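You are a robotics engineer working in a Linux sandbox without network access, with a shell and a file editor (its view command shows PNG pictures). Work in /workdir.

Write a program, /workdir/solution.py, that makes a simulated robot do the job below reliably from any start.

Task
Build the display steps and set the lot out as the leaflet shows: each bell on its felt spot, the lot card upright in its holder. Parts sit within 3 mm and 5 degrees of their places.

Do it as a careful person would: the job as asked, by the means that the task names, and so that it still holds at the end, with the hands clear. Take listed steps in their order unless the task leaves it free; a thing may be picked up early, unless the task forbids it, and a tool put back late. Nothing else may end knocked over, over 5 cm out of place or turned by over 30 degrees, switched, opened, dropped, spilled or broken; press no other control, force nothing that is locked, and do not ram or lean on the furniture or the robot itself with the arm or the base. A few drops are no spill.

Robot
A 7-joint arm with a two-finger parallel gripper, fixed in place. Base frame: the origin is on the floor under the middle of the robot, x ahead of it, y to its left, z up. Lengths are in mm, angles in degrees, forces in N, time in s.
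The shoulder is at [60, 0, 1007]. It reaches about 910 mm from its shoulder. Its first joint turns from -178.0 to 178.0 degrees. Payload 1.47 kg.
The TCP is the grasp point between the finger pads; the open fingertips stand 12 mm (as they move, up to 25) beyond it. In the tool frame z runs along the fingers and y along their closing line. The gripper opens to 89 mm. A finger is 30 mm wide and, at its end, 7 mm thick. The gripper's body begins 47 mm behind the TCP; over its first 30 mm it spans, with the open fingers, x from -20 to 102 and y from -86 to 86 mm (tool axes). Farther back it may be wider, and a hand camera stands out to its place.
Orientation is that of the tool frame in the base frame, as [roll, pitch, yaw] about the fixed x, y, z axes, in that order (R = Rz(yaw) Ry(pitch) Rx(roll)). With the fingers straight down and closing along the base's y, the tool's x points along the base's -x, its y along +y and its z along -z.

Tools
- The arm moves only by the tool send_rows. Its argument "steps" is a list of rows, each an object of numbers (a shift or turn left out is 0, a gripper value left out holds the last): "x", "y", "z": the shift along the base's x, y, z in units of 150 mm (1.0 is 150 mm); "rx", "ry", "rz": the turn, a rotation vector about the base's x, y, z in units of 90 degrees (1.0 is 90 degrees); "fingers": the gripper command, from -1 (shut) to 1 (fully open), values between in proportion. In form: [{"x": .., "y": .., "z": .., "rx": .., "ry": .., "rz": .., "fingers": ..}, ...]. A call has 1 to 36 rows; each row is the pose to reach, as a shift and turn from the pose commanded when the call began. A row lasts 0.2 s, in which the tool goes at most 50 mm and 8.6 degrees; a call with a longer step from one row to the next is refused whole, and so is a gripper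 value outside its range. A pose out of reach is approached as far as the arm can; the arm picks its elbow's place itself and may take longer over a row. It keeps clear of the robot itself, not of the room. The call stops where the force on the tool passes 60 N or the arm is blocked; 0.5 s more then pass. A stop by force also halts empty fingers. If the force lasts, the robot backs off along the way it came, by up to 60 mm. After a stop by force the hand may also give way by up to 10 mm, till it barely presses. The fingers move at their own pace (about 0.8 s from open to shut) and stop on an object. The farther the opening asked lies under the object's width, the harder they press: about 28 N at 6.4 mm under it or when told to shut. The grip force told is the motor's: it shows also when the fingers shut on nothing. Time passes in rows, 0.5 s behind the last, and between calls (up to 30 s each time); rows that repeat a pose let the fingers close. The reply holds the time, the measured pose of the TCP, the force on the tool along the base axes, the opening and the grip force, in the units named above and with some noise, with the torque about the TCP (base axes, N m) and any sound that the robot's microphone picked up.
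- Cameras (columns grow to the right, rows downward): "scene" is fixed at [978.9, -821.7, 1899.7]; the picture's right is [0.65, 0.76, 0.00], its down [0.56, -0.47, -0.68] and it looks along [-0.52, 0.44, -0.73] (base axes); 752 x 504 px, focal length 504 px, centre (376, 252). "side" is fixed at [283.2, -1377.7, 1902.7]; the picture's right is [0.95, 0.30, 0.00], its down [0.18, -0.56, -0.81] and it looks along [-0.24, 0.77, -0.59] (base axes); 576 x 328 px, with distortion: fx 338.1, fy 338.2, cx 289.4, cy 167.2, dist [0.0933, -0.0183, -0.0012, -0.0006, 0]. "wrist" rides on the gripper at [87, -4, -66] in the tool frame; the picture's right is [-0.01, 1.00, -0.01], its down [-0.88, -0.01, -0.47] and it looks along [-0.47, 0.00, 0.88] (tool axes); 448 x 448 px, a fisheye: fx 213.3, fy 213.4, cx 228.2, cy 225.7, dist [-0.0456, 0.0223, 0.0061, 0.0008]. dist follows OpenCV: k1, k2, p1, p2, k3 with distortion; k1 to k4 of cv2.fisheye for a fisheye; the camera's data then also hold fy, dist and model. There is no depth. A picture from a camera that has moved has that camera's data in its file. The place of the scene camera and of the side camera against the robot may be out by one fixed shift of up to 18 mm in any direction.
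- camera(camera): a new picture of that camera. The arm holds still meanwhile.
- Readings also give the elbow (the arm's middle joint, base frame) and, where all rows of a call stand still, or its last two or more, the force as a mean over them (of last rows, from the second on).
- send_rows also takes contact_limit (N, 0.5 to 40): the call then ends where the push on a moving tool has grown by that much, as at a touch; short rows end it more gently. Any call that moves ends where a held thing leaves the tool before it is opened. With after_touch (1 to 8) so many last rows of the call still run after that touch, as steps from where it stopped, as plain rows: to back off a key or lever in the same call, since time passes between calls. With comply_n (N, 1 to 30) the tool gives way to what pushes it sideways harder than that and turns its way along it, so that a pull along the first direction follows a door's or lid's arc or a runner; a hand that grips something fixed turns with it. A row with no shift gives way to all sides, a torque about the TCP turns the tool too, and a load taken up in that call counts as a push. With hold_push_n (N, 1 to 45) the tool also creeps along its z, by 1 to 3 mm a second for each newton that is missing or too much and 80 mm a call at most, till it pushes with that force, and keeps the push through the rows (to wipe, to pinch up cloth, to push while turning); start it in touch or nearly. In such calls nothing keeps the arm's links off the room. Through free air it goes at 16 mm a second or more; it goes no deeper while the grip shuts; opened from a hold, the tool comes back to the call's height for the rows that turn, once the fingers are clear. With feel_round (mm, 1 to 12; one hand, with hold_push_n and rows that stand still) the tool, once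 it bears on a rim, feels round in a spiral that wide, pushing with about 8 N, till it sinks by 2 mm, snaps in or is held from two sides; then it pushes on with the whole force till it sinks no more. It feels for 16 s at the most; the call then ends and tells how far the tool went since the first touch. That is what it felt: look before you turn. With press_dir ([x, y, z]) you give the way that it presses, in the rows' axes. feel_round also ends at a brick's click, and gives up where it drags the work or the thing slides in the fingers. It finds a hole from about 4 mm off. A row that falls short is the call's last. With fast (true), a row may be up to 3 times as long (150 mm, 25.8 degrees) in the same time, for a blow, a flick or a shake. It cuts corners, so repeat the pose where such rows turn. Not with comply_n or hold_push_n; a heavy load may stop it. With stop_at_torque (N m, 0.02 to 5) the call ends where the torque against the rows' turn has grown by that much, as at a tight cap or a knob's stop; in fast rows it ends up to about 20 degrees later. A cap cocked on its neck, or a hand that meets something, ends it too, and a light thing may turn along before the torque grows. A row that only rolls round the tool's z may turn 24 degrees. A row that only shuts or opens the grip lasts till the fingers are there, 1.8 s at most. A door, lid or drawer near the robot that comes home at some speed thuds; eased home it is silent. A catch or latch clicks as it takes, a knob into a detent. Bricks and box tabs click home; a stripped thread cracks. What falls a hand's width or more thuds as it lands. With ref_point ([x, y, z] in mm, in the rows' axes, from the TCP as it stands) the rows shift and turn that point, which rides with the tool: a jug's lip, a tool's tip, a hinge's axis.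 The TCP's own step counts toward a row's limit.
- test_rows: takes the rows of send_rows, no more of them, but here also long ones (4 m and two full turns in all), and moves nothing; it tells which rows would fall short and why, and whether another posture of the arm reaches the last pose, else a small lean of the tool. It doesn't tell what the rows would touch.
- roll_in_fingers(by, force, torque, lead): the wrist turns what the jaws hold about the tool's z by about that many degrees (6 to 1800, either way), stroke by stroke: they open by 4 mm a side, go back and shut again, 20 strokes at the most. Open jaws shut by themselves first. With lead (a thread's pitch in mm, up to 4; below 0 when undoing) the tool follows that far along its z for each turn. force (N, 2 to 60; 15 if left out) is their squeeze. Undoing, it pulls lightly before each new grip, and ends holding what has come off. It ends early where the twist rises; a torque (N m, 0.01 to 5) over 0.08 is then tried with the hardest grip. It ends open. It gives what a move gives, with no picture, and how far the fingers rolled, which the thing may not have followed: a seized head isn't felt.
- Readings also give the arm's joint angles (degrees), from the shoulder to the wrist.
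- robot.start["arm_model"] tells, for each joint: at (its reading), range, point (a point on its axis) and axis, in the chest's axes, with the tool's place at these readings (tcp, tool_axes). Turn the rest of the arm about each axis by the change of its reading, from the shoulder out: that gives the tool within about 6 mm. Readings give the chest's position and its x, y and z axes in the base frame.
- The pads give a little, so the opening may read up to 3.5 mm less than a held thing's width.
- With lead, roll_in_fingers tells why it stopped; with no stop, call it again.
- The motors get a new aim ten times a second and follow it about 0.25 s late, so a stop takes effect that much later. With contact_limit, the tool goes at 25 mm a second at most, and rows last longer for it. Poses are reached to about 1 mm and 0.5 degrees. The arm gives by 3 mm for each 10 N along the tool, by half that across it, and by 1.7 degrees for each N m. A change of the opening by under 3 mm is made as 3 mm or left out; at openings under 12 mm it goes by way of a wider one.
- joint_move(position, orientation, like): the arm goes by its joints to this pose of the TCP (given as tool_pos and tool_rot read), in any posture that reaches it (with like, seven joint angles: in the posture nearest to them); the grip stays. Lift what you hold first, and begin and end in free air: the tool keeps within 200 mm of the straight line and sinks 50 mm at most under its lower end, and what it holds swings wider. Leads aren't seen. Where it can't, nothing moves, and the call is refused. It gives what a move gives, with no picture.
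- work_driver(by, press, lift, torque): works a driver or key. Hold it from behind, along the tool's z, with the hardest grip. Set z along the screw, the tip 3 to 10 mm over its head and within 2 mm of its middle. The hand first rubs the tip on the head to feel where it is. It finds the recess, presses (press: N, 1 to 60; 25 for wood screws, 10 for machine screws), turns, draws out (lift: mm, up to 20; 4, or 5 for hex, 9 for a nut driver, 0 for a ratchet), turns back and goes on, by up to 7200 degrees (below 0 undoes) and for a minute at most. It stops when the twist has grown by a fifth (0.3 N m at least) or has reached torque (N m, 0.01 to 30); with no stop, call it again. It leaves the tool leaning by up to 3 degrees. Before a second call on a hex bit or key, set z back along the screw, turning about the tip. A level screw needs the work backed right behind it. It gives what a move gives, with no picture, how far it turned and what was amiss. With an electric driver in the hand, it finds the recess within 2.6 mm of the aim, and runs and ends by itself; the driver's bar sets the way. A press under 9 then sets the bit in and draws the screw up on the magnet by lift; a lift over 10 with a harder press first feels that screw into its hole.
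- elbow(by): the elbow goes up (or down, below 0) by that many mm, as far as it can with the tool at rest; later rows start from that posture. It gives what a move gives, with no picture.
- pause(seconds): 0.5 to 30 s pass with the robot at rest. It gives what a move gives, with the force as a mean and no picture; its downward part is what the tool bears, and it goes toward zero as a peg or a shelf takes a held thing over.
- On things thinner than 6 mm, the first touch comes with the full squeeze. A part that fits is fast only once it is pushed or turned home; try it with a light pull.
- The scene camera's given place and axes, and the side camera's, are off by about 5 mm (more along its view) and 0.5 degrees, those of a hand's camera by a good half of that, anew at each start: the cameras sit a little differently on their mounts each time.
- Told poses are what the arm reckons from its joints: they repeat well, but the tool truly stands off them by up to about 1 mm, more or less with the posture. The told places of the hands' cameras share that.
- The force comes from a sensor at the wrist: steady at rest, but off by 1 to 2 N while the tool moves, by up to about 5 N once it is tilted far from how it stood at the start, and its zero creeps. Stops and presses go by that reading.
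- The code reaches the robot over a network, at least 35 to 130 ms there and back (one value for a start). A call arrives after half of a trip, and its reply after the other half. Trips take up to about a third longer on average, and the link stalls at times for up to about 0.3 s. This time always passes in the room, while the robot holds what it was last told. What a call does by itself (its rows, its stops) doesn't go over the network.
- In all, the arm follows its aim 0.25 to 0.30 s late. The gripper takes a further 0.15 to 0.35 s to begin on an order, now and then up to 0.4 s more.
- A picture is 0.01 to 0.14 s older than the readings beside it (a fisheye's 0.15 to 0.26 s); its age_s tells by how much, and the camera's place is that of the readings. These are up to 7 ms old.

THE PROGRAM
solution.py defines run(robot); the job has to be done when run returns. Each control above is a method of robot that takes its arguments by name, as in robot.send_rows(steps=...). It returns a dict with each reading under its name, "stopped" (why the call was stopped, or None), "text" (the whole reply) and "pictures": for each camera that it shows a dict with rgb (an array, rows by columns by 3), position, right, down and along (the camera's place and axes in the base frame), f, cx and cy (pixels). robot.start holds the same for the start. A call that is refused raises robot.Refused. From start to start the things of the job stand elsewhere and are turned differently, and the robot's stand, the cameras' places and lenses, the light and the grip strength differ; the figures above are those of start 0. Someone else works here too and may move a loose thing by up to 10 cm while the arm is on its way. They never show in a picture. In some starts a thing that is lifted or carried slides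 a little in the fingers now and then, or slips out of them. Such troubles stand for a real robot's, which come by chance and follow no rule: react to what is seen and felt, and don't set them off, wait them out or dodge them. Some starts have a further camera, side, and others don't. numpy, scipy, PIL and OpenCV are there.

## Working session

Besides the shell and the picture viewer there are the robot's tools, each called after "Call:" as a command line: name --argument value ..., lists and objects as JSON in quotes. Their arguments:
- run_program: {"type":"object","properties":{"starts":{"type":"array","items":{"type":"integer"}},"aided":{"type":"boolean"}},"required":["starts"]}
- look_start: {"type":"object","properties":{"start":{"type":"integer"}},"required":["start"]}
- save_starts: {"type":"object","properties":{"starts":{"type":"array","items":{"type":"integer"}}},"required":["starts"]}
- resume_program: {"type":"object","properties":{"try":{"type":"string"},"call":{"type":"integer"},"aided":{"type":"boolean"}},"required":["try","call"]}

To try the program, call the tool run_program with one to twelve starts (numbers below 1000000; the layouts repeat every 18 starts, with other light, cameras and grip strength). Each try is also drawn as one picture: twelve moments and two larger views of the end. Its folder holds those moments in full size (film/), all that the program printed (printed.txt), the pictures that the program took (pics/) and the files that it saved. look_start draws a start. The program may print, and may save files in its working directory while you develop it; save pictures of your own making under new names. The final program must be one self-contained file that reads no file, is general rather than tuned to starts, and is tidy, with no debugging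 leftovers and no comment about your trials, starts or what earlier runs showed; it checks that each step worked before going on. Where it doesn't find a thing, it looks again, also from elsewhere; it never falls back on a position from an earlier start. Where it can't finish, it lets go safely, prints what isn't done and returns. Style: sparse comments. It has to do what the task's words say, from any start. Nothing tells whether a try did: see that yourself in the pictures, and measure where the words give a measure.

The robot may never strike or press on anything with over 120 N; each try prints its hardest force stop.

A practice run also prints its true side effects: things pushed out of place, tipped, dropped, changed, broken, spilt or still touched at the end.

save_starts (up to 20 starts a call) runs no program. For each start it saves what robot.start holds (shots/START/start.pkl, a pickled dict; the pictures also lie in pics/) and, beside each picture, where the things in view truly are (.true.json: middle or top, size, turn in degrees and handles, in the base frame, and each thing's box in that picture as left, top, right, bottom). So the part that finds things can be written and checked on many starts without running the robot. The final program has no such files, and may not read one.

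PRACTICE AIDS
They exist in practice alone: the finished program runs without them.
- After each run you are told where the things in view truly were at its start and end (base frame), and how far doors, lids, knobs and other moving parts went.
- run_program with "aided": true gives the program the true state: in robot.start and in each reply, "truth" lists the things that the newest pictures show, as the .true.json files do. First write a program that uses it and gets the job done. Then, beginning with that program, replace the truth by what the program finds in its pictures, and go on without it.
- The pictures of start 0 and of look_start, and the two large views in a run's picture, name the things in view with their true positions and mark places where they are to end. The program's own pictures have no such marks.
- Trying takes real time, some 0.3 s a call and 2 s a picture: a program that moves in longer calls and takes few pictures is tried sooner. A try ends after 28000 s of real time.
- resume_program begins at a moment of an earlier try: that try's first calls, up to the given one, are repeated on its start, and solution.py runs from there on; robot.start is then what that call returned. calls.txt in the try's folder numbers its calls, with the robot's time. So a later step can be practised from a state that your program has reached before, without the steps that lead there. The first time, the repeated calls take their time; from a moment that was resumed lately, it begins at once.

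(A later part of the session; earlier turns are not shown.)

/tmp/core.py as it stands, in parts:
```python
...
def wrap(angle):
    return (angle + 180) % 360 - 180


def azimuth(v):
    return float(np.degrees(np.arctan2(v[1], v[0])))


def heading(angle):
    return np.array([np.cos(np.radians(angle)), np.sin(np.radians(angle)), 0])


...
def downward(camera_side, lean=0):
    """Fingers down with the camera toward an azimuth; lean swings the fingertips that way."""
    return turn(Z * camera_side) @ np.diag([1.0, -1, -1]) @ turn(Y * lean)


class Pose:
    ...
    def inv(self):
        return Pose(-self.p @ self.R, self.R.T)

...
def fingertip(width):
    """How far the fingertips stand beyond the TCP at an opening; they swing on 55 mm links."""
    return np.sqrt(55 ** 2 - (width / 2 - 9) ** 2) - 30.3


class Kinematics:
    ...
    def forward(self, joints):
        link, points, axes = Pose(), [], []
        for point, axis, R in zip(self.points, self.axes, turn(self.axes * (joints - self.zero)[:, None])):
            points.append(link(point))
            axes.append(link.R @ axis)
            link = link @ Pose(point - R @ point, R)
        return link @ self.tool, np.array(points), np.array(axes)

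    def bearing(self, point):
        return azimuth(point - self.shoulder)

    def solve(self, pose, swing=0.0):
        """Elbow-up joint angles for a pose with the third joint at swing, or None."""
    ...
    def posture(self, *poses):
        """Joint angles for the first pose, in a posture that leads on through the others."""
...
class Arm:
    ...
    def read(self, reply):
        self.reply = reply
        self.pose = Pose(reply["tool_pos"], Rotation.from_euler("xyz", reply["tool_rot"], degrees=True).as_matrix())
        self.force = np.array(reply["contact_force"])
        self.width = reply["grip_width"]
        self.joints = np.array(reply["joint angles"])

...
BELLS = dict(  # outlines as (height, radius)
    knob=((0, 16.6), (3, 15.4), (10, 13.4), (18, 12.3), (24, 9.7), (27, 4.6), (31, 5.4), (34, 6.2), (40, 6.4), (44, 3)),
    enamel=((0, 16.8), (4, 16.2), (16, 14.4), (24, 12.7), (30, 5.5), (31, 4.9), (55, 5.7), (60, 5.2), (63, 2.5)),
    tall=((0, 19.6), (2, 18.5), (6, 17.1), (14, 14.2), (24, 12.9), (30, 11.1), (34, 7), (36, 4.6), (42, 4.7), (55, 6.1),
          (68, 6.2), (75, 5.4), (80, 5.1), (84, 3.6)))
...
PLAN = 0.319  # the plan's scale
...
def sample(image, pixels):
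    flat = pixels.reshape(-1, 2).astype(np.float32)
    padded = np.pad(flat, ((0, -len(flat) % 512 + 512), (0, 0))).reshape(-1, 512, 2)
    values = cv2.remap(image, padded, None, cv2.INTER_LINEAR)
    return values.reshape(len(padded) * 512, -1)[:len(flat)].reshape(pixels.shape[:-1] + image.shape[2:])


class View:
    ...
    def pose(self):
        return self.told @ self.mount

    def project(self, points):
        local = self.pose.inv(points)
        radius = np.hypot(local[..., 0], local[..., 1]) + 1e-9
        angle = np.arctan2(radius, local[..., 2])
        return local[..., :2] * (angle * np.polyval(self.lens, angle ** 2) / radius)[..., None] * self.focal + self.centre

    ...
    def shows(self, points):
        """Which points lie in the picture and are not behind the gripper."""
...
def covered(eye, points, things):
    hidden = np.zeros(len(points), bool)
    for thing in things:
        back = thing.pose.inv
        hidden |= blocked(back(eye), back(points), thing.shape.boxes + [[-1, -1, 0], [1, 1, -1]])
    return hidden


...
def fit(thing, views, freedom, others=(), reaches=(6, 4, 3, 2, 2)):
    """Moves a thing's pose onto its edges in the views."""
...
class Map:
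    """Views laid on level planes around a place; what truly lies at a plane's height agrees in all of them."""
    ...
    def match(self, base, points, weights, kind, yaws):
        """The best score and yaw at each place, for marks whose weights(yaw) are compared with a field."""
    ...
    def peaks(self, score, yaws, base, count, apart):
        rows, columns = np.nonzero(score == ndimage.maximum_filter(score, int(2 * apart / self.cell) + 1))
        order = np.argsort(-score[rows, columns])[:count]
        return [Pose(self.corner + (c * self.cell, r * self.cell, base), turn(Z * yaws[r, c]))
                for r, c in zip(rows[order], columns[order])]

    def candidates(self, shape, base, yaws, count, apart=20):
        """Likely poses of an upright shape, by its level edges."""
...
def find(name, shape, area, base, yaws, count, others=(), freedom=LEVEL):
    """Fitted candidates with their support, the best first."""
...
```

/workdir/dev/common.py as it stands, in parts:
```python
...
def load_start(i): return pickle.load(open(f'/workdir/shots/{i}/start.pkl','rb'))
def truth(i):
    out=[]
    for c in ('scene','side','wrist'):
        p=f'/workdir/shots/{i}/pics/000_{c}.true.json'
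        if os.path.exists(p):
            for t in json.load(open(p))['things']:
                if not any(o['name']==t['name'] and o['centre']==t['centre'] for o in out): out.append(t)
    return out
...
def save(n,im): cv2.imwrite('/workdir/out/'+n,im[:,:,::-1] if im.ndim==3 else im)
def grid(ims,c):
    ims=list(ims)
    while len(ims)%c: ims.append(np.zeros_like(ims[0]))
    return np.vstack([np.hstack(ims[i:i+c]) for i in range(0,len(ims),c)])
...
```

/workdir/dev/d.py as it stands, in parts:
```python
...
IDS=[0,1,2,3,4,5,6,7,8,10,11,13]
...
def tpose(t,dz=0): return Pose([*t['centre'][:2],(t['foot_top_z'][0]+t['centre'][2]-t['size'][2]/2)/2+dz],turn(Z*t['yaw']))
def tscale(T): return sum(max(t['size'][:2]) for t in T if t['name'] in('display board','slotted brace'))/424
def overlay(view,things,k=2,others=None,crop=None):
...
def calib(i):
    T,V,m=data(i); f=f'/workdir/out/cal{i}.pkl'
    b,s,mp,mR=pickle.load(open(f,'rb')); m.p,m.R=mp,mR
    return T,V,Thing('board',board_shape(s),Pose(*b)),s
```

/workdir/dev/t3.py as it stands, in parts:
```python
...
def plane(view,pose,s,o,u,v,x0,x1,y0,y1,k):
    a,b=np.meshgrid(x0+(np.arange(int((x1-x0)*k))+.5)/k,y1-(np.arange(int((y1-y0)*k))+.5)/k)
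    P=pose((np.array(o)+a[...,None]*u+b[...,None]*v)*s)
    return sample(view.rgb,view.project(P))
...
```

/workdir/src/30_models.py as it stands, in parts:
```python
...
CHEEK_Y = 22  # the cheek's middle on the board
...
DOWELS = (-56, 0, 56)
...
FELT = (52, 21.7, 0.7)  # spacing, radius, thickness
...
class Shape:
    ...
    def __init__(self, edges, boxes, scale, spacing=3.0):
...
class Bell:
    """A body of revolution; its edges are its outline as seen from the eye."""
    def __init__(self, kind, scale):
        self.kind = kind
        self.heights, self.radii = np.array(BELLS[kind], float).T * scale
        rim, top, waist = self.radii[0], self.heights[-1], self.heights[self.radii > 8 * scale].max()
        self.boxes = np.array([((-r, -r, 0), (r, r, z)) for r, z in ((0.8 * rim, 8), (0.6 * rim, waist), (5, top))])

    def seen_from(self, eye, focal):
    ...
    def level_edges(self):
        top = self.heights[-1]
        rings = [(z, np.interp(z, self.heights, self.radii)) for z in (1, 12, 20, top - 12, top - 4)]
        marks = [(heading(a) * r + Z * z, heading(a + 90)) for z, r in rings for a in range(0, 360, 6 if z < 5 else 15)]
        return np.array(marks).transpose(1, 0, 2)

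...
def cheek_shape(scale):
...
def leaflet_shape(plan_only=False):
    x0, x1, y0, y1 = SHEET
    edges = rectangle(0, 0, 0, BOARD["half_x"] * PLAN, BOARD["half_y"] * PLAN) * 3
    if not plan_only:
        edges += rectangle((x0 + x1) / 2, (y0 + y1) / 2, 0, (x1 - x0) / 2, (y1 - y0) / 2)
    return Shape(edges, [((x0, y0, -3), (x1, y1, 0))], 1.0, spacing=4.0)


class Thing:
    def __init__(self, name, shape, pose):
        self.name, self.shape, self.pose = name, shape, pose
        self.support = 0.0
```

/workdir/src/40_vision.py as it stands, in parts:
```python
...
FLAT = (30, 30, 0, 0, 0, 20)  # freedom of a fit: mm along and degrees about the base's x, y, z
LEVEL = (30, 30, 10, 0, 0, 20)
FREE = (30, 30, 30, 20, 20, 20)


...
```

View /workdir/out/a.png

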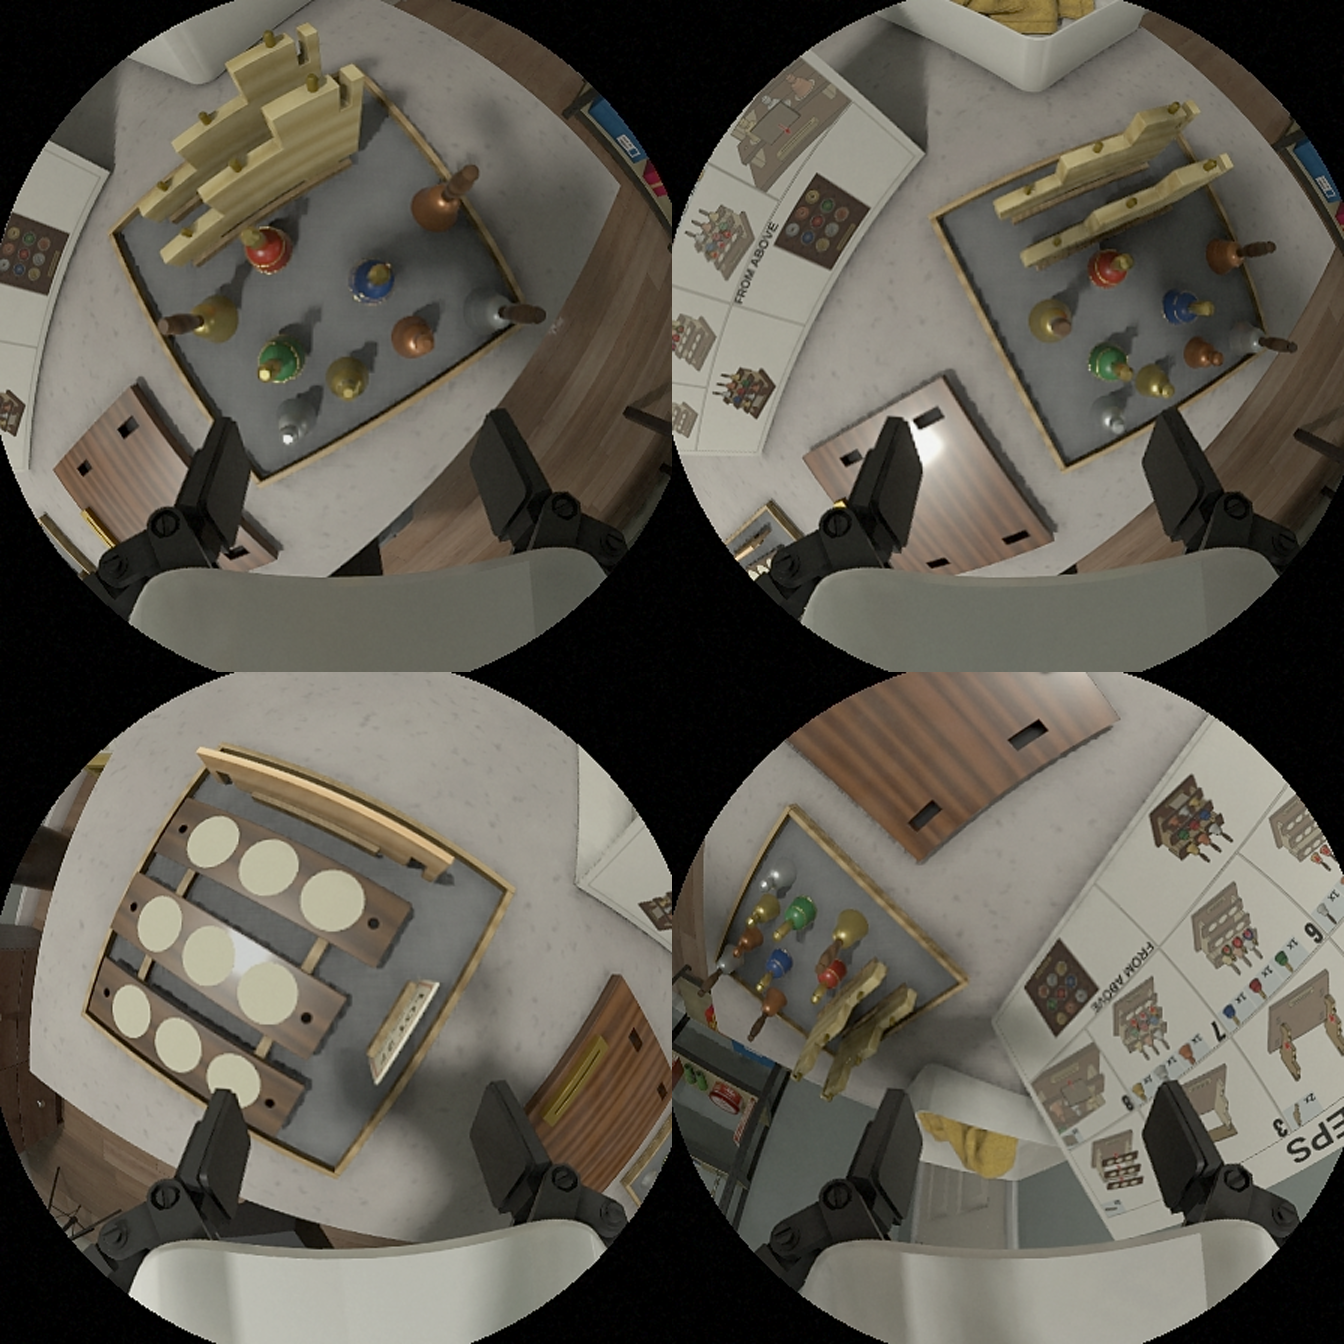

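```bash
cd /workdir/dev; cat > t11.py <<'E'
from d import *
from t3 import plane
import collections
def tint(rgb,white):
    l=np.log((rgb+4)/(white+4)); return np.array([l[0]-l[1],l[2]-l[1],l.mean()])
def colour_of(t,views,others,heights):
    out=[]
    for v in views:
        e=v.pose.p-t.pose.p
        pts=np.array([t.pose.p+heading(azimuth(e)+a)*np.interp(h,t.shape.heights,t.shape.radii)+Z*h for h in heights for a in range(-50,51,10)])
        k=v.shows(pts)&~covered(v.pose.p,pts,[o for o in others if o is not t])
        out.append(sample(v.rgb,v.project(pts[k])))
    return np.median(np.vstack(out),0)
acc=collections.defaultdict(list); pl=collections.defaultdict(list); ims=[]
for i in IDS:
    T,V,b,s=calib(i); B=b.pose.p; vs=V['bell']+V['cheek']
    L=Thing('l',leaflet_shape(True),Pose(*pickle.load(open(f'/workdir/out/leaf{i}.pkl','rb'))))
    sup=fit(L,V['leaf'],(2,2,2,0,0,0),(),(3,2,2))
    v=V['leaf'][0]
    white=np.median(sample(v.rgb,v.project(L.pose([(x,y,0) for x in(-44,-42,42,44) for y in range(-30,31,5)]))),0)
    im=plane(v,L.pose,1,0*X,X,Y,-45,45,-45,45,3); ims.append((255*(im/im.max())**.8).astype(np.uint8))
    for r,y in enumerate((-34,22,78)):
        for c,x in enumerate((-52,0,52)):
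            o=np.array([x,y,0])*PLAN
            ring=np.median(sample(v.rgb,v.project(L.pose([o+heading(a)*q for a in range(0,360,20) for q in (3,3.7)]))),0)
            mid=np.median(sample(v.rgb,v.project(L.pose([o+heading(a)*q for a in range(0,360,60) for q in (0,.7)]))),0)
            pl[r,c].append(np.r_[tint(ring,white),tint(mid,white)])
    ch=[Thing('c',cheek_shape(s),tpose(t)) for t in T if 'cheek' in t['name']]
    bs=[Thing(t['name'],Bell(k,s),tpose(t)) for t in T for k in BELLS if k in t['name']]
    for t in bs:
        H=t.shape.heights[-1]
        acc[t.name].append(np.r_[tint(colour_of(t,vs,bs+ch,(10,14,18,21)),white),tint(colour_of(t,vs,bs+ch,(H-9,H-6,H-3)),white)])
    print(i,white,round(sup,2))
for k,a in list(acc.items())+list(pl.items()): print(k,np.mean(a,0),np.std(a,0))
save('a.png',grid(ims,6))
E
python3 t11.py
```

```text
0 [134.46 132.82 118.77] 0.99
1 [172.73 163.99 156.04] 0.98
2 [138.77 139.76 120.15] 0.98
3 [231.34 204.74 192.2 ] 0.99
4 [133.54 130.28 111.92] 0.98
5 [179.44 173.88 159.22] 0.97
6 [152.21 145.65 128.74] 0.98
7 [156.95 161.85 150.03] 0.98
8 [136.93 129.59 120.64] 0.98
10 [157.55 147.17 133.19] 0.99
11 [162.38 155.55 146.92] 0.98
13 [154.49 163.51 143.13] 0.98
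brass knob bell [ 0.18 -0.7  -1.18  0.18 -0.76 -1.03] [0.05 0.14 0.12 0.05 0.15 0.16]
nickel knob bell [-0.03  0.02 -0.89 -0.04  0.01 -0.67] [0.02 0.02 0.15 0.01 0.02 0.17]
copper knob bell [ 0.53 -0.45 -1.4   0.53 -0.48 -1.19] [0.06 0.21 0.22 0.06 0.23 0.27]
blue enamel bell [-0.28  0.45 -1.18  0.18 -0.62 -0.96] [0.08 0.12 0.15 0.04 0.12 0.14]
red enamel bell [ 0.84 -0.35 -1.44  0.23 -0.7  -1.01] [0.21 0.31 0.21 0.06 0.18 0.21]
green enamel bell [-0.4  -0.61 -1.35  0.18 -0.72 -0.98] [0.1  0.1  0.14 0.05 0.15 0.13]
tall nickel bell [-0.02  0.04 -0.89  0.3  -0.28 -1.6 ] [0.02 0.02 0.16 0.05 0.11 0.16]
tall copper bell [ 0.52 -0.42 -1.35  0.31 -0.29 -1.59] [0.08 0.19 0.15 0.05 0.12 0.21]
tall brass bell [ 0.18 -0.65 -1.16  0.33 -0.32 -1.47] [0.05 0.14 0.17 0.05 0.11 0.23]
(0, 0) [ 0.14 -0.35 -0.87  0.16 -0.47 -0.96] [0.01 0.07 0.05 0.02 0.1  0.06]
(0, 1) [ 0.01 -0.02 -0.71 -0.01 -0.01 -0.75] [0.01 0.01 0.04 0.01 0.01 0.04]
(0, 2) [ 0.31 -0.19 -1.04  0.41 -0.23 -1.16] [0.03 0.07 0.03 0.03 0.09 0.05]
(1, 0) [-0.08  0.21 -1.18 -0.08  0.18 -0.92] [0.02 0.03 0.04 0.02 0.04 0.07]
(1, 1) [ 0.53 -0.1  -1.22  0.54 -0.11 -1.01] [0.05 0.09 0.05 0.06 0.09 0.06]
(1, 2) [-0.19 -0.31 -1.24 -0.21 -0.34 -1.09] [0.03 0.04 0.08 0.04 0.03 0.13]
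(2, 0) [ 0.   -0.   -0.62  0.03 -0.04 -0.84] [0.01 0.01 0.07 0.02 0.03 0.11]
(2, 1) [ 0.34 -0.19 -0.98  0.32 -0.18 -0.97] [0.03 0.07 0.13 0.04 0.08 0.13]
(2, 2) [ 0.14 -0.36 -0.87  0.15 -0.4  -0.99] [0.02 0.07 0.16 0.03 0.09 0.19]
```

View /workdir/out/a.png

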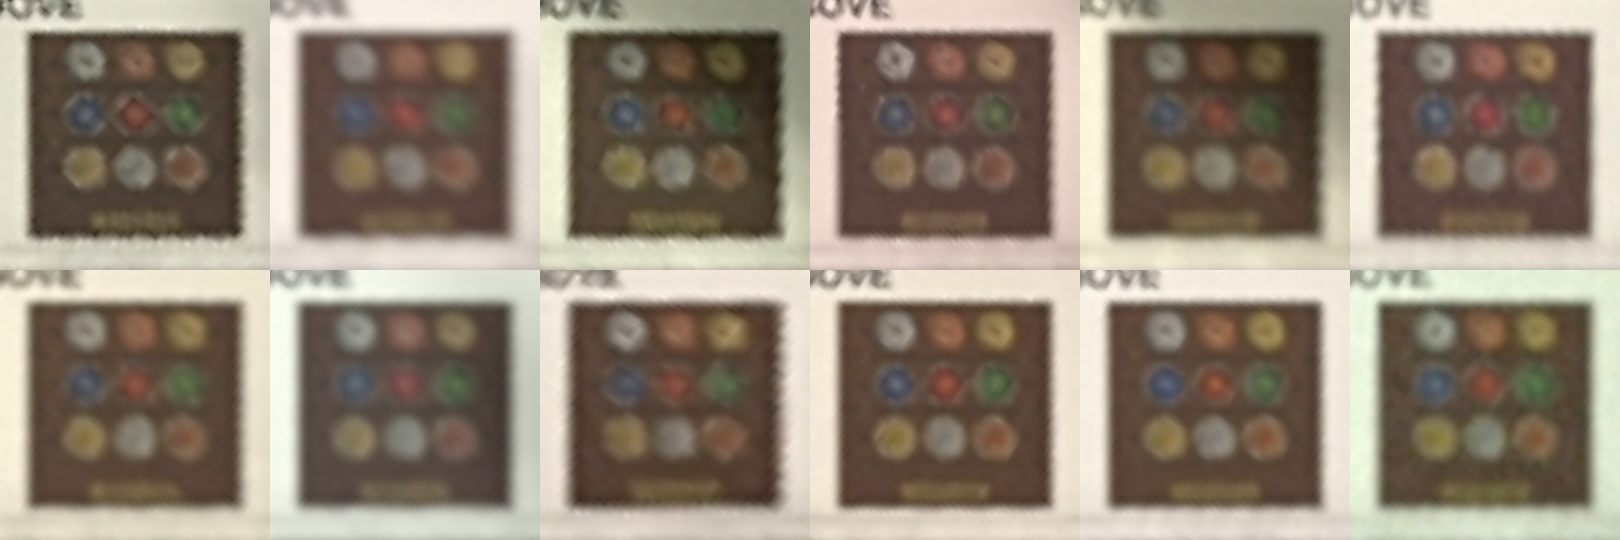

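```bash
cd /workdir; cat > src/55_colours.py <<'E'
# ---------------------------------------------------------------- telling the bells apart

TINTS = dict(  # log(red / green) and log(blue / green) against white paper
    brass=(0.18, -0.68), nickel=(-0.02, 0.03), copper=(0.52, -0.43),
    blue=(-0.28, 0.45), red=(0.84, -0.3), green=(-0.4, -0.6))
ROWS = (("knob", ("brass", "nickel", "copper")), ("enamel", ("blue", "red", "green")), ("tall", ("brass", "nickel", "copper")))
HANDLES = dict(enamel=TINTS["brass"], tall=(0.31, -0.3))


def tint(colours, white):
    red, green, blue = np.log((np.median(colours, 0) + 4) / (white + 4))
    return np.array([red - green, blue - green])


def tint_error(seen, wanted, vivid=(0.7, 1.4)):
    wanted = np.array(wanted)
    return np.linalg.norm(seen - wanted * np.clip(seen @ wanted / (wanted @ wanted), *vivid))


def read_plan(view, leaflet):
    """The bells' names by row (front first) and column, the paper's colour and the worst misfit."""
    def colours(points):
        return sample(view.rgb, view.project(leaflet.pose(points)))

    white = np.median(colours([(x, y, 0) for x in (-44, -42, 42, 44) for y in range(-30, 31, 5)]), 0)
    ring = np.array([heading(a) * r for a in range(0, 360, 20) for r in (2.8, 3.6)])
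    plan, misfit = [], 0
    for y, (kind, finishes) in zip(DOWELS, ROWS):
        seen = [tint(colours(ring + (X * k * FELT[0] + Y * (y + CHEEK_Y)) * PLAN), white) for k in (-1, 0, 1)]
        cost = np.array([[tint_error(spot, TINTS[finish], (0.4, 0.9)) for finish in finishes] for spot in seen])
        spots, picks = linear_sum_assignment(cost)
        plan.append([f"{finishes[k]} {kind}" for k in picks])
        misfit = max(misfit, cost[spots, picks].max())
    return plan, white, misfit


def bell_tint(bell, heights, views, others, white):
    colours = []
    for view in views:
        side = azimuth(bell.pose.inv(view.pose.p))
        points = bell.pose([heading(side + a) * np.interp(z, bell.shape.heights, bell.shape.radii) + Z * z
                            for z in heights for a in range(-50, 51, 10)])
        keep = view.shows(points) & ~covered(view.pose.p, points, others)
        colours += list(sample(view.rgb, view.project(points[keep])))
    return tint(colours, white) if colours else np.full(2, 9.0)


def bell_likeness(bell, views, others, white):
    """How well a fitted bell answers to each name of its kind."""
    kind = bell.shape.kind
    body = bell_tint(bell, (10, 14, 18, 21), views, others, white)
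    handle = bell_tint(bell, bell.shape.heights[-1] - np.array([3, 6, 9]), views, others, white)
    return {f"{finish} {kind}": bell.support - tint_error(body, TINTS[finish])
            - 0.5 * tint_error(handle, HANDLES.get(kind, TINTS[finish])) for finish in dict(ROWS)[kind]}


def find_bells(names, scale, area, base, others, white):
    """The best candidate for each name; its support allows for the colours."""
    places = []
    for kind in sorted({name.split()[1] for name in names}):
        for bell in find(kind, Bell(kind, scale), area, base, [0], 14, others, UPRIGHT):
            place = next((p for p in places if np.linalg.norm(p[0] - bell.pose.p) < 25), None)
            if place is None:
                place = (bell.pose.p, {})
                places.append(place)
            for name, score in bell_likeness(bell, area.views, others, white).items():
                if name not in place[1] or score > place[1][name].support:
                    place[1][name] = Thing(name, bell.shape, bell.pose, score)
    scores = np.array([[found[name].support if name in found else -9 for _, found in places] for name in names])
    rows, columns = linear_sum_assignment(np.maximum(scores, 0), maximize=True)
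    return [places[c][1][names[r]] for r, c in zip(rows, columns) if scores[r, c] > 0]


E
python3 - <<'E'
s=open('/workdir/src/30_models.py').read()
s=s.replace('''    def __init__(self, name, shape, pose):
        self.name, self.shape, self.pose = name, shape, pose
        self.support = 0.0
''','''    def __init__(self, name, shape, pose, support=0.0):
        self.name, self.shape, self.pose, self.support = name, shape, pose, support
''')
open('/workdir/src/30_models.py','w').write(s)
s=open('/workdir/src/40_vision.py').read()
s=s.replace('''LEVEL = (30, 30, 10, 0, 0, 20)
''','''LEVEL = (30, 30, 10, 0, 0, 20)
UPRIGHT = (30, 30, 0, 0, 0, 0)
''')
open('/workdir/src/40_vision.py','w').write(s)
E
cd dev; cat > t12.py <<'E'
from d import *
for i in IDS:
    T,V,b,s=calib(i); B=b.pose.p; t0=time.time()
    L=Thing('l',leaflet_shape(True),Pose(*pickle.load(open(f'/workdir/out/leaf{i}.pkl','rb'))))
    sup=fit(L,V['leaf'],(2,2,2,0,0,0),(),(3,2,2))
    plan,white,mis=read_plan(V['leaf'][0],L)
    ch=[Thing('c',cheek_shape(s),tpose(t)) for t in T if 'cheek' in t['name']]
    C=np.mean([t['centre'] for t in T if 'bell' in t['name']],0)
    for vs in (V['bell']+V['cheek'][2:],V['over']):
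      A=Map(vs,C,220,1.5)
      f=find_bells(sum(plan,[]),s,A,B[2]-10*s,ch,white); o=[]
      for t in f:
        g=[x for x in T if all(w in x['name'] for w in t.name.split())][0]
        o.append('%.2f/%.1f'%(t.support,np.linalg.norm(t.pose.p[:2]-g['centre'][:2])))
      k=[(bell_likeness(x,vs,ch,white)['nickel knob'],x) for x in find('k',Bell('knob',s),A,B[2]-10*s,[0],20,ch,UPRIGHT) if min(np.linalg.norm(x.pose.p-y.pose.p) for y in f)>25]
      print(i,'%.2f'%mis,*o,'false %.2f'%max(a for a,_ in k),'%.1fs'%(time.time()-t0))
print(plan)
E
python3 t12.py
```

```text
0 0.09 0.75/0.8 0.48/0.4 0.73/1.0 0.72/0.5 0.72/1.2 0.72/0.4 0.71/0.4 0.82/0.6 0.83/0.9 false 0.38 3.9s
0 0.09 0.65/0.8 0.42/3.7 0.69/0.3 0.77/0.7 0.69/1.0 0.58/0.8 0.66/1.4 0.78/0.7 0.78/0.5 false 0.42 6.9s
1 0.11 0.69/0.3 0.52/0.2 0.61/0.5 0.68/1.2 0.32/0.6 0.69/1.0 0.62/0.4 0.48/1.0 0.76/1.2 false 0.29 4.0s
1 0.11 0.68/1.5 0.30/250.8 0.54/1.4 0.69/1.4 0.70/1.0 0.58/1.6 0.24/107.6 0.58/0.6 0.74/1.3 false 0.32 6.9s
2 0.06 0.79/1.7 0.47/1.4 0.73/2.3 0.73/1.0 0.68/1.5 0.72/1.3 0.67/2.1 0.76/1.5 0.77/1.9 false 0.31 3.8s
2 0.06 0.72/1.4 0.52/3.8 0.64/2.0 0.71/1.3 0.66/1.5 0.70/1.2 0.55/1.9 0.89/1.4 0.79/2.5 false 0.38 6.6s
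3 0.17 0.64/0.8 0.47/0.3 0.46/0.1 0.69/0.6 0.43/0.4 0.69/0.7 0.51/0.2 0.46/0.5 0.69/0.1 false 0.39 3.7s
3 0.17 0.55/1.0 0.43/6.0 0.24/238.3 0.72/0.9 0.55/52.1 0.79/0.8 0.55/0.2 0.53/0.5 0.67/0.2 false 0.38 6.5s
4 0.09 0.60/0.2 0.40/0.7 0.18/0.3 0.60/0.4 0.19/0.6 0.58/0.4 0.57/0.0 0.47/0.2 0.61/0.4 false 0.31 3.7s
4 0.09 0.58/0.3 0.34/5.9 0.24/4.3 0.72/0.8 0.26/0.7 0.63/1.2 0.49/0.7 0.44/0.1 0.51/1.2 false 0.30 6.6s
5 0.29 0.74/0.5 0.36/1.2 0.76/0.9 0.59/1.2 0.69/0.8 0.61/0.4 0.66/0.9 0.76/0.4 0.76/0.9 false 0.30 3.8s
5 0.29 0.61/0.4 0.31/7.8 0.70/1.2 0.58/0.7 0.56/0.5 0.56/0.9 0.59/1.5 0.66/0.2 0.74/0.9 false 0.30 6.7s
6 0.08 0.69/1.2 0.43/1.3 0.63/1.6 0.66/1.7 0.53/1.6 0.73/1.4 0.55/1.5 0.73/1.5 0.74/1.5 false 0.26 3.9s
6 0.08 0.63/1.2 0.43/5.5 0.68/1.8 0.68/1.5 0.70/1.8 0.69/2.2 0.60/2.0 0.70/2.0 0.53/1.8 false 0.35 6.9s
7 0.18 0.74/0.4 0.39/0.8 0.67/0.3 0.59/0.5 0.52/0.1 0.66/0.1 0.63/0.2 0.78/0.2 0.78/0.3 false 0.38 3.9s
7 0.18 0.53/0.5 0.38/6.4 0.65/0.5 0.72/1.8 0.43/1.0 0.53/0.4 0.51/1.0 0.71/0.3 0.72/0.5 false 0.34 6.8s
8 0.09 0.65/1.1 0.51/1.0 0.35/1.3 0.63/1.3 0.57/0.8 0.60/1.4 0.44/0.8 0.61/0.9 false 0.31 3.9s
8 0.09 0.58/2.1 0.47/2.6 0.36/2.1 0.50/2.0 0.44/66.7 0.75/1.7 0.34/108.1 0.19/225.8 0.60/1.9 false 0.43 6.8s
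10 0.07 0.73/1.2 0.45/1.2 0.70/0.7 0.82/1.6 0.74/1.1 0.61/1.1 0.63/0.9 0.68/0.6 0.77/0.9 false 0.29 3.9s
10 0.07 0.68/1.5 0.41/2.5 0.73/0.7 0.73/1.8 0.53/0.9 0.64/0.6 0.36/47.3 0.73/0.9 0.78/1.0 false 0.40 6.8s
11 0.08 0.74/0.3 0.37/0.9 0.73/0.9 0.66/1.2 0.61/0.5 0.61/0.4 0.62/0.6 0.74/0.9 0.76/1.0 false 0.31 3.8s
11 0.08 0.70/0.5 0.35/1.4 0.74/0.9 0.73/1.3 0.72/0.6 0.59/0.4 0.59/0.9 0.70/0.9 0.84/1.0 false 0.45 6.9s
13 0.07 0.71/0.6 0.45/0.5 0.73/0.8 0.69/0.2 0.69/0.8 0.69/0.2 0.12/80.4 0.74/0.8 0.77/0.5 false 0.34 3.9s
13 0.07 0.64/0.8 0.44/3.3 0.67/0.8 0.65/0.7 0.61/0.8 0.62/0.4 0.30/148.1 0.66/1.0 0.71/0.7 false 0.40 6.8s
[['brass knob', 'nickel knob', 'copper knob'], ['blue enamel', 'red enamel', 'green enamel'], ['nickel tall', 'copper tall', 'brass tall']]
```

```bash
cd /workdir/dev; cat > t13.py <<'E'
from d import *
rows=[]
for i in (0,3,5,7,8,13):
    T,V,b,s=calib(i); B=b.pose.p
    L=Thing('l',leaflet_shape(True),Pose(*pickle.load(open(f'/workdir/out/leaf{i}.pkl','rb'))))
    plan,white,mis=read_plan(V['leaf'][0],L)
    ch=[Thing('c',cheek_shape(s),tpose(t)) for t in T if 'cheek' in t['name']]
    bs={t['name']:Thing(t['name'],Bell(k,s),tpose(t)) for t in T for k in BELLS if k in t['name']}
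    C=np.mean([t['centre'] for t in T if 'bell' in t['name']],0)
    vs=V['bell']+V['cheek'][2:]
    A=Map(vs,C,220,1.5)
    k=[(bell_likeness(x,vs,ch,white)['nickel knob'],x) for x in find('k',Bell('knob',s),A,B[2]-10*s,[0],20,ch,UPRIGHT) if min(np.linalg.norm(x.pose.p-y.pose.p) for y in bs.values())>25]
    f=max(k,key=lambda a:a[0])[1]
    r=[]
    for t,vv in ((bs['nickel knob bell'],vs[:3]),(bs['tall nickel bell'],vs[:3]),(f,vs[:2])):
        fit(t,vs,UPRIGHT,ch,(3,2))
        r+=[overlay(v,[t],3,ch,(190,190)) for v in vv]
    rows+=r
save('a.png',grid(rows,8))
E
python3 t13.py
```

```text
(no output)
```

View /workdir/out/a.png

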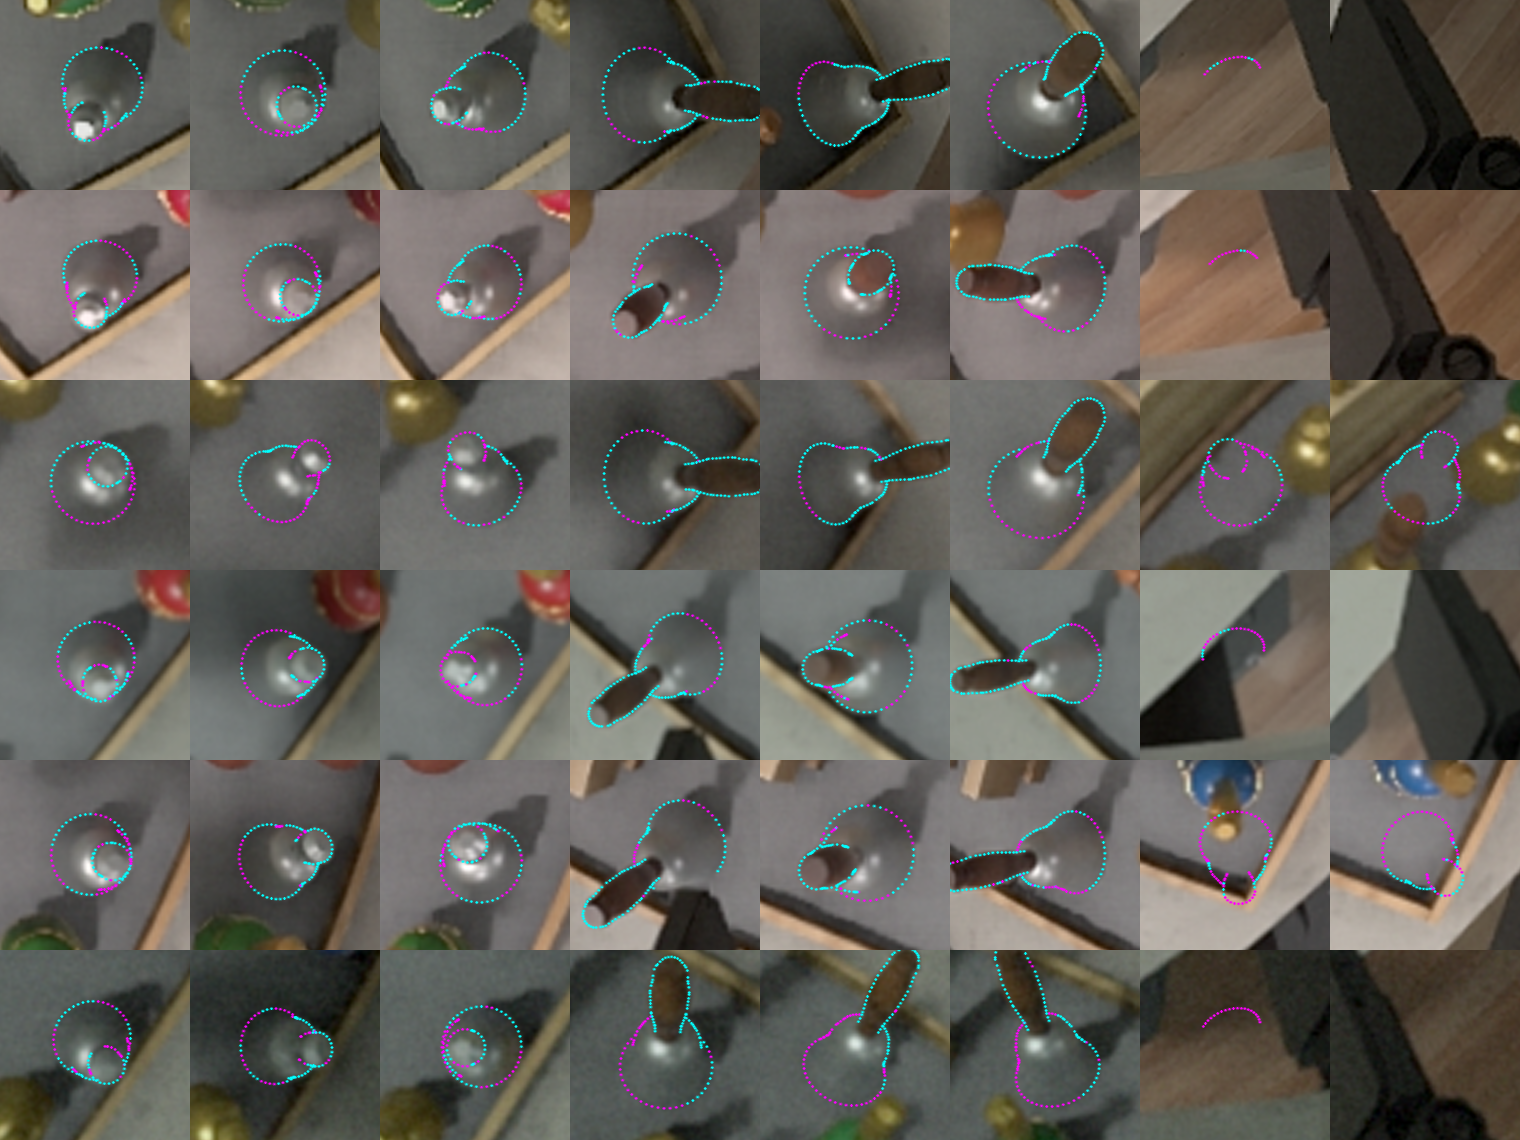

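```bash
cd /workdir; python3 - <<'E'
p='/workdir/src/55_colours.py'
s=open(p).read()
a=s.index('def bell_tint'); b=s.index('    scores = np.array([[found')
s=s[:a]+'''def bell_colours(bell, heights, views, others):
    """Per view, the colours on the near side of a bell at some heights."""
    colours = []
    for view in views:
        side = azimuth(bell.pose.inv(view.pose.p))
        points = bell.pose([heading(side + a) * np.interp(z, bell.shape.heights, bell.shape.radii) + Z * z
                            for z in heights for a in range(-70, 71, 10)])
        keep = view.shows(points) & ~covered(view.pose.p, points, [t for t in others if t is not bell])
        if keep.mean() > 0.5:
            colours.append(sample(view.smooth, view.project(points[keep])))
    return colours


def bell_likeness(bell, views, others, white):
    """How well a fitted bell answers to each name of its kind: by outline, colours and the gleam of nickel."""
    shape, scores = bell.shape, {}
    body, dome, handle = (bell_colours(bell, heights, views, others) for heights in (
        (10, 14, 18, 21), shape.shoulder + np.arange(-4, 5), shape.heights[-1] - np.array([3, 6, 9])))
    if min(len(body), len(dome), len(handle)) < min(2, len(views)):
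        return scores
    gleam = np.log(np.median([c.mean(1).max() for c in dome]) / np.median(np.vstack(body)))
    for finish in dict(ROWS)[shape.kind]:
        errors = [tint_error(tint(np.vstack(seen), white), wanted) / (0.2 + 0.9 * np.linalg.norm(wanted))
                  for seen, wanted in ((body, TINTS[finish]), (handle, HANDLES.get(shape.kind, TINTS[finish])))]
        scores[f"{finish} {shape.kind}"] = (bell.support - errors[0] ** 2 - 0.4 * errors[1] ** 2
                                            + (finish == "nickel") * (min(gleam, 0.4) - 0.3))
    return scores


def find_bells(names, scale, area, base, others, white):
    """The best candidate for each name; its support allows for the colours."""
    places = []
    for kind in sorted({name.split()[1] for name in names}):
        shape = Bell(kind, scale)
        spots = np.array([heading(a) * r + Z * shape.shoulder for r in (3, 7, 15, 19) for a in range(0, 360, 20)])
        bright = np.where(np.hypot(spots[:, :1], spots[:, 1:2]) < 10, 1, -1)
        gleams = area.peaks(*area.match(base, spots, lambda yaw: bright, shade_field, [0]), base, 8, 20)
        for pose in area.candidates(shape, base, [0], 16) + gleams:
            bell = Thing(kind, shape, pose)
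            bell.support = fit(bell, area.views, UPRIGHT, others, (6, 4, 3, 2, 2))
            place = next((p for p in places if np.linalg.norm(p[0] - bell.pose.p) < 25), None)
            if place is None:
                place = (bell.pose.p, {})
                places.append(place)
            for name, score in bell_likeness(bell, area.views, others, white).items():
                if name not in place[1] or score > place[1][name].support:
                    place[1][name] = Thing(name, bell.shape, bell.pose, score)
'''+s[b:]
open(p,'w').write(s)
p='/workdir/src/30_models.py'
s=open(p).read()
s=s.replace('''        rim, top, waist = self.radii[0], self.heights[-1], self.heights[self.radii > 8 * scale].max()
        self.boxes = np.array([((-r, -r, 0), (r, r, z)) for r, z in ((0.8 * rim, 8), (0.6 * rim, waist), (5, top))])
''','''        self.shoulder = self.heights[self.radii > 8 * scale].max()
        sizes = (0.8 * self.radii[0], 8), (0.6 * self.radii[0], self.shoulder), (5, self.heights[-1])
        self.boxes = np.array([((-r, -r, 0), (r, r, z)) for r, z in sizes])
''')
s=s.replace('''        rings = [(z, np.interp(z, self.heights, self.radii)) for z in (1, 12, 20, top - 12, top - 4)]''','''        rings = [(z, np.interp(z, self.heights, self.radii)) for z in (1, 12, 20, *np.arange(top - 4, 0.6 * top, -8))]''')
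open(p,'w').write(s)
E
cd dev; sed -i "s/for vs in (V\['bell'\]+V\['cheek'\]\[2:\],V\['over'\])/for vs in (V['bell']+V['cheek'][2:],V['bell'][1:])/; s/white)\['nickel knob'\],x)/white).get('nickel knob',0),x)/" t12.py; python3 t12.py
```

```text
0 0.09 0.77/0.8 0.62/0.4 0.78/1.0 0.76/0.5 0.75/1.2 0.79/0.4 0.82/0.4 0.86/0.6 0.86/0.9 false 0.14 6.6s
0 0.09 0.76/0.9 0.60/0.5 0.79/1.1 0.78/0.6 0.74/1.3 0.80/0.5 0.80/0.5 0.89/0.8 0.84/0.8 false 0.06 10.1s
1 0.11 0.79/0.3 0.63/0.2 0.79/0.5 0.76/1.2 0.68/0.6 0.74/1.0 0.77/0.4 0.75/1.0 0.86/1.2 false 0.00 6.6s
1 0.11 0.84/0.4 0.60/0.3 0.76/0.5 0.77/1.0 0.69/0.5 0.76/1.0 0.78/0.5 0.82/1.0 0.90/1.2 false 0.10 10.1s
2 0.06 0.81/1.7 0.60/1.4 0.78/2.3 0.72/1.0 0.80/1.5 0.73/1.3 0.78/2.1 0.82/1.5 0.81/1.9 false 0.26 6.7s
2 0.06 0.84/1.8 0.60/1.5 0.76/2.5 0.75/1.1 0.75/2.0 0.72/1.4 0.77/2.3 0.85/1.6 0.80/2.2 false 0.31 10.2s
3 0.17 0.78/0.8 0.60/0.3 0.70/0.1 0.79/0.6 0.74/0.4 0.76/0.6 0.69/0.2 0.71/0.5 0.83/0.1 false 0.27 6.3s
3 0.17 0.76/0.7 0.60/0.3 0.73/0.0 0.79/0.6 0.72/0.3 0.78/0.7 0.69/0.4 0.72/0.5 0.80/0.1 false 0.02 9.6s
4 0.09 0.76/0.2 0.53/0.6 0.55/0.3 0.75/0.4 0.53/0.6 0.72/0.4 0.74/0.0 0.69/0.2 0.76/0.4 false 0.26 6.4s
4 0.09 0.76/0.2 0.53/0.7 0.63/0.4 0.75/0.5 0.61/0.6 0.73/0.5 0.75/0.1 0.68/0.2 0.77/0.4 false 0.24 9.8s
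5 0.29 0.76/0.5 0.48/1.3 0.81/0.9 0.71/1.2 0.75/0.8 0.75/0.4 0.76/0.9 0.76/0.4 0.79/0.9 false 0.32 6.4s
5 0.29 0.78/0.5 0.47/1.4 0.79/1.0 0.70/1.2 0.76/0.8 0.80/0.4 0.74/1.0 0.76/0.5 0.79/1.0 false 0.02 9.8s
6 0.08 0.77/1.2 0.55/1.3 0.82/1.6 0.73/1.7 0.73/1.6 0.80/1.4 0.69/1.4 0.82/1.5 0.79/1.5 false 0.26 6.4s
6 0.08 0.77/1.3 0.54/1.4 0.86/1.6 0.72/1.8 0.78/1.7 0.79/1.5 0.70/1.6 0.79/1.5 0.76/1.6 false 0.06 9.8s
7 0.18 0.77/0.5 0.50/0.8 0.78/0.3 0.71/0.5 0.70/0.1 0.71/0.3 0.76/0.2 0.85/0.2 0.82/0.3 false 0.20 6.4s
7 0.18 0.76/0.5 0.49/0.8 0.78/0.4 0.74/0.8 0.71/0.2 0.73/0.2 0.74/0.4 0.89/0.2 0.86/0.3 false 0.00 9.7s
8 0.09 0.78/1.1 0.62/1.0 0.62/1.3 0.75/1.3 0.37/1.1 0.73/0.8 0.74/1.4 0.68/0.8 0.76/0.9 false 0.10 6.4s
8 0.09 0.77/0.9 0.61/0.6 0.61/1.3 0.73/1.2 0.30/1.1 0.72/0.8 0.73/1.3 0.71/0.9 0.77/0.7 false 0.19 9.7s
10 0.07 0.77/1.1 0.56/1.2 0.81/0.7 0.83/1.6 0.79/1.1 0.73/1.1 0.74/0.9 0.79/0.6 0.85/0.9 false 0.21 6.4s
10 0.07 0.77/1.1 0.57/1.2 0.77/0.8 0.84/1.7 0.79/1.0 0.71/1.0 0.73/0.9 0.82/0.7 0.86/1.0 false 0.13 9.8s
11 0.08 0.78/0.3 0.50/0.9 0.80/0.9 0.75/1.2 0.78/0.5 0.72/0.4 0.75/0.6 0.78/0.9 0.81/1.0 false 0.45 6.7s
11 0.08 0.77/0.2 0.58/1.0 0.78/0.9 0.73/1.3 0.76/0.4 0.74/0.4 0.73/0.6 0.80/0.9 0.86/1.1 false 0.00 10.1s
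13 0.07 0.79/0.6 0.57/0.5 0.77/0.8 0.74/0.2 0.79/0.8 0.74/0.2 0.61/0.5 0.79/0.8 0.81/0.5 false 0.13 6.4s
13 0.07 0.76/0.7 0.56/0.5 0.75/0.8 0.72/0.2 0.82/0.8 0.70/0.2 0.61/0.2 0.76/0.7 0.79/0.4 false 0.03 9.8s
[['brass knob', 'nickel knob', 'copper knob'], ['blue enamel', 'red enamel', 'green enamel'], ['nickel tall', 'copper tall', 'brass tall']]
```

```bash
cd /workdir/dev; ls ../shots | tr '\n' ' '; cat > t14.py <<'E'
from d import *
for i in sorted(int(x) for x in os.listdir('/workdir/shots'))[:18]:
    T=truth(i); k=Kinematics(load_start(i)); s=tscale(T)
    B=tpose([t for t in T if 'board' in t['name']][0],16*s)
    ch=sorted([tpose(t) for t in T if 'cheek' in t['name']],key=lambda p:np.linalg.norm(p.p-k.shoulder))
    o=[]
    for c in ch:
        ok=[]
        for side in (0,180):
          for lean in (0,10,15,20,25,30,35,-10,-15,-20,-25):
            R=downward(side,lean); g=Pose(np.array([0,56,94])*s-R[:,2]*(fingertip(54)-12),R)
            t=c@g
            if k.posture(t+Z*100,t) is None: continue
            pl=''.join('LR'[j] for j,x in enumerate((-84,84)) for u in [B@Pose(np.array([x,22,-11])*s)@g] if k.posture(u+Z*130,u) is not None)
            ok.append(f'{lean}{pl}')
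          ok.append('|')
        o.append('r%.0f '%np.linalg.norm((c(Y*56)-k.shoulder)[:2])+' '.join(ok))
    rb=max(np.linalg.norm(np.array(t['centre'][:2])-k.shoulder[:2]) for t in T if 'bell' in t['name'])
    print(i,'bell r %.0f'%rb,*o,sep='  ')
E
python3 t14.py
```

```text
0 1 10 11 12 13 14 15 16 17 2 3 4 5 6 7 8 9 0  bell r 729  r762 -20LR -25LR | 20LR 25LR 30LR 35LR |  r803 | 30LR 35LR |
1  bell r 765  r768 -20LR -25LR | 20LR 25LR 30LR 35LR |  r804 | 30LR 35LR |
2  bell r 716  r739 -15LR -20LR -25LR | 15LR 20LR 25LR 30LR 35LR |  r775 -25LR | 25LR 30LR 35LR |
3  bell r 704  r725 -10LR -15LR -20LR -25LR | 10LR 15LR 20LR 25LR 30LR 35LR |  r763 -20LR -25LR | 20LR 25LR 30LR 35LR |
4  bell r 688  r671 0LR -10LR -15LR -20LR -25LR | 0LR 10LR 15LR 20LR 25LR 30LR 35LR |  r699 -10LR -15LR -20LR -25LR | 10LR 15LR 20LR 25LR 30LR 35LR |
5  bell r 700  r683 0LR -10LR -15LR -20LR -25LR | 0LR 10LR 15LR 20LR 25LR 30LR 35LR |  r715 -10LR -15LR -20LR -25LR | 10LR 15LR 20LR 25LR 30LR 35LR |
6  bell r 685  r687 0LR -10LR -15LR -20LR -25LR | 0LR 10LR 15LR 20LR 25LR 30LR 35LR |  r721 -10LR -15LR -20LR -25LR | 10LR 15LR 20LR 25LR 30LR 35LR |
7  bell r 697  r726 -10LR -15LR -20LR -25LR | 10R 15R 20R 25R 30 35L |  r759 -20LR -25LR | 20R 25R 30 35L |
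8  bell r 763  r762 | 30 35L |  r699 10LR 15LR 20LR 25LR 30LR 35LR | -10LR -15L -20L -25L |
9  bell r 741  r764 -20LR -25LR | 20LR 25LR 30LR 35LR |  r797 | 30LR 35LR |
10  bell r 750  r778 -25LR | 25LR 30LR 35L |  r815 | |
11  bell r 739  r763 -20LR -25LR | 20LR 25LR 30L 35L |  r800 | 30L 35L |
12  bell r 671  r670 0LR -10LR -15LR -20LR -25LR | 0LR 10LR 15LR 20LR 25LR 30LR 35LR |  r700 -10LR -15LR -20LR -25LR | 10LR 15LR 20LR 25LR 30LR 35LR |
13  bell r 763  r771 | 30L 35L |  r800 | |
14  bell r 716  r730 -15LR -20LR -25LR | 15LR 20LR 25LR 30LR 35LR |  r761 -25LR | 25LR 30LR 35LR |
15  bell r 735  r727 -15LR -20LR -25LR | 15LR 20LR 25LR 30LR 35LR |  r752 -25LR | 25LR 30LR 35LR |
16  bell r 723  r743 -20LR -25LR | 20LR 25LR 30LR 35LR |  r773 | 30LR 35LR |
17  bell r 708  r720 -10LR -15LR -20LR -25LR | 10LR 15LR 20LR 25LR 30LR 35LR |  r755 -20LR -25LR | 20LR 25LR 30LR 35LR |
```

```bash
cd /workdir/dev; python3 - <<'E'
from d import *
k=Kinematics(load_start(0)); print(k.limits.T,k.shoulder)
for q4 in (120,130,140,145,150,155,160,165,170,180):
    t,p,a=k.forward(np.array([0,40,0,q4,0,0,0.])); print(q4,np.linalg.norm((p[5]-p[1])[[0,2]]).round(1),end='; ')
print(); print(p,t.p)
for r in (680,700,710,720,725,730): print(r,k.solve(Pose(k.shoulder*[1,1,0]+X*r+Z*850,downward(0))))
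for i in range(18):
    T=truth(i); k=Kinematics(load_start(i))
    print(i,[(round(np.linalg.norm((tpose(t).p-k.shoulder)[:2])),round(wrap(t['yaw']-k.bearing(tpose(t).p)))) for t in T if 'cheek' in t['name'] or 'board' in t['name'] or 'brace' in t['name']])
E
```

```text
[[-175. -116. -175.   -3. -175.  -95. -175.]
 [ 175.  118.  175.  181.  175.  178.  175.]] [  60.1    0.2 1007.1]
120 431.5; 130 388.0; 140 341.7; 145 317.6; 150 293.0; 155 268.0; 160 242.5; 165 216.8; 170 190.8; 180 139.1; 
[[  60.1     0.2  1007.1 ]
 [  60.1     0.2  1007.1 ]
 [ 248.45    0.2  1231.61]
 [ 288.68    0.2  1197.82]
 [ 127.87    0.22  885.59]
 [ 127.87    0.22  885.59]
 [ 123.72    0.13  762.47]] [ 27.38   0.07 647.76]
680 [ 0.01 49.82  0.   62.64  0.   67.52  0.01]
700 [ 0.01 56.76  0.   50.4   0.   72.83  0.01]
710 [ 0.   61.51  0.   41.89  0.   76.57  0.01]
720 None
725 None
730 None
0 [(492, -173), (735, -153), (778, -155), (610, 65)]
1 [(529, -78), (735, -146), (773, -148), (623, 87)]
2 [(518, 145), (705, -145), (743, -147), (618, 79)]
3 [(540, -140), (695, -151), (735, -152), (654, 63)]
4 [(451, 40), (627, -130), (656, -133), (592, 69)]
5 [(484, 93), (641, -134), (675, -137), (641, 69)]
6 [(436, -33), (650, -141), (686, -143), (665, 67)]
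7 [(466, 2), (689, -140), (723, -142), (637, 77)]
8 [(483, 17), (715, -124), (743, 53), (646, 80)]
9 [(486, 30), (727, -140), (762, -142), (604, 89)]
10 [(494, -180), (744, -143), (782, -145), (654, 63)]
11 [(514, -66), (729, -145), (768, -147), (699, 79)]
12 [(410, -149), (627, -132), (659, -135), (600, 50)]
13 [(526, -173), (726, -129), (757, -131), (717, 68)]
14 [(517, 105), (688, -132), (720, -135), (627, 77)]
15 [(497, 58), (680, -124), (706, -127), (602, 84)]
16 [(451, -161), (701, -133), (733, -135), (635, 72)]
17 [(506, 125), (686, -145), (723, -147), (701, 63)]
```

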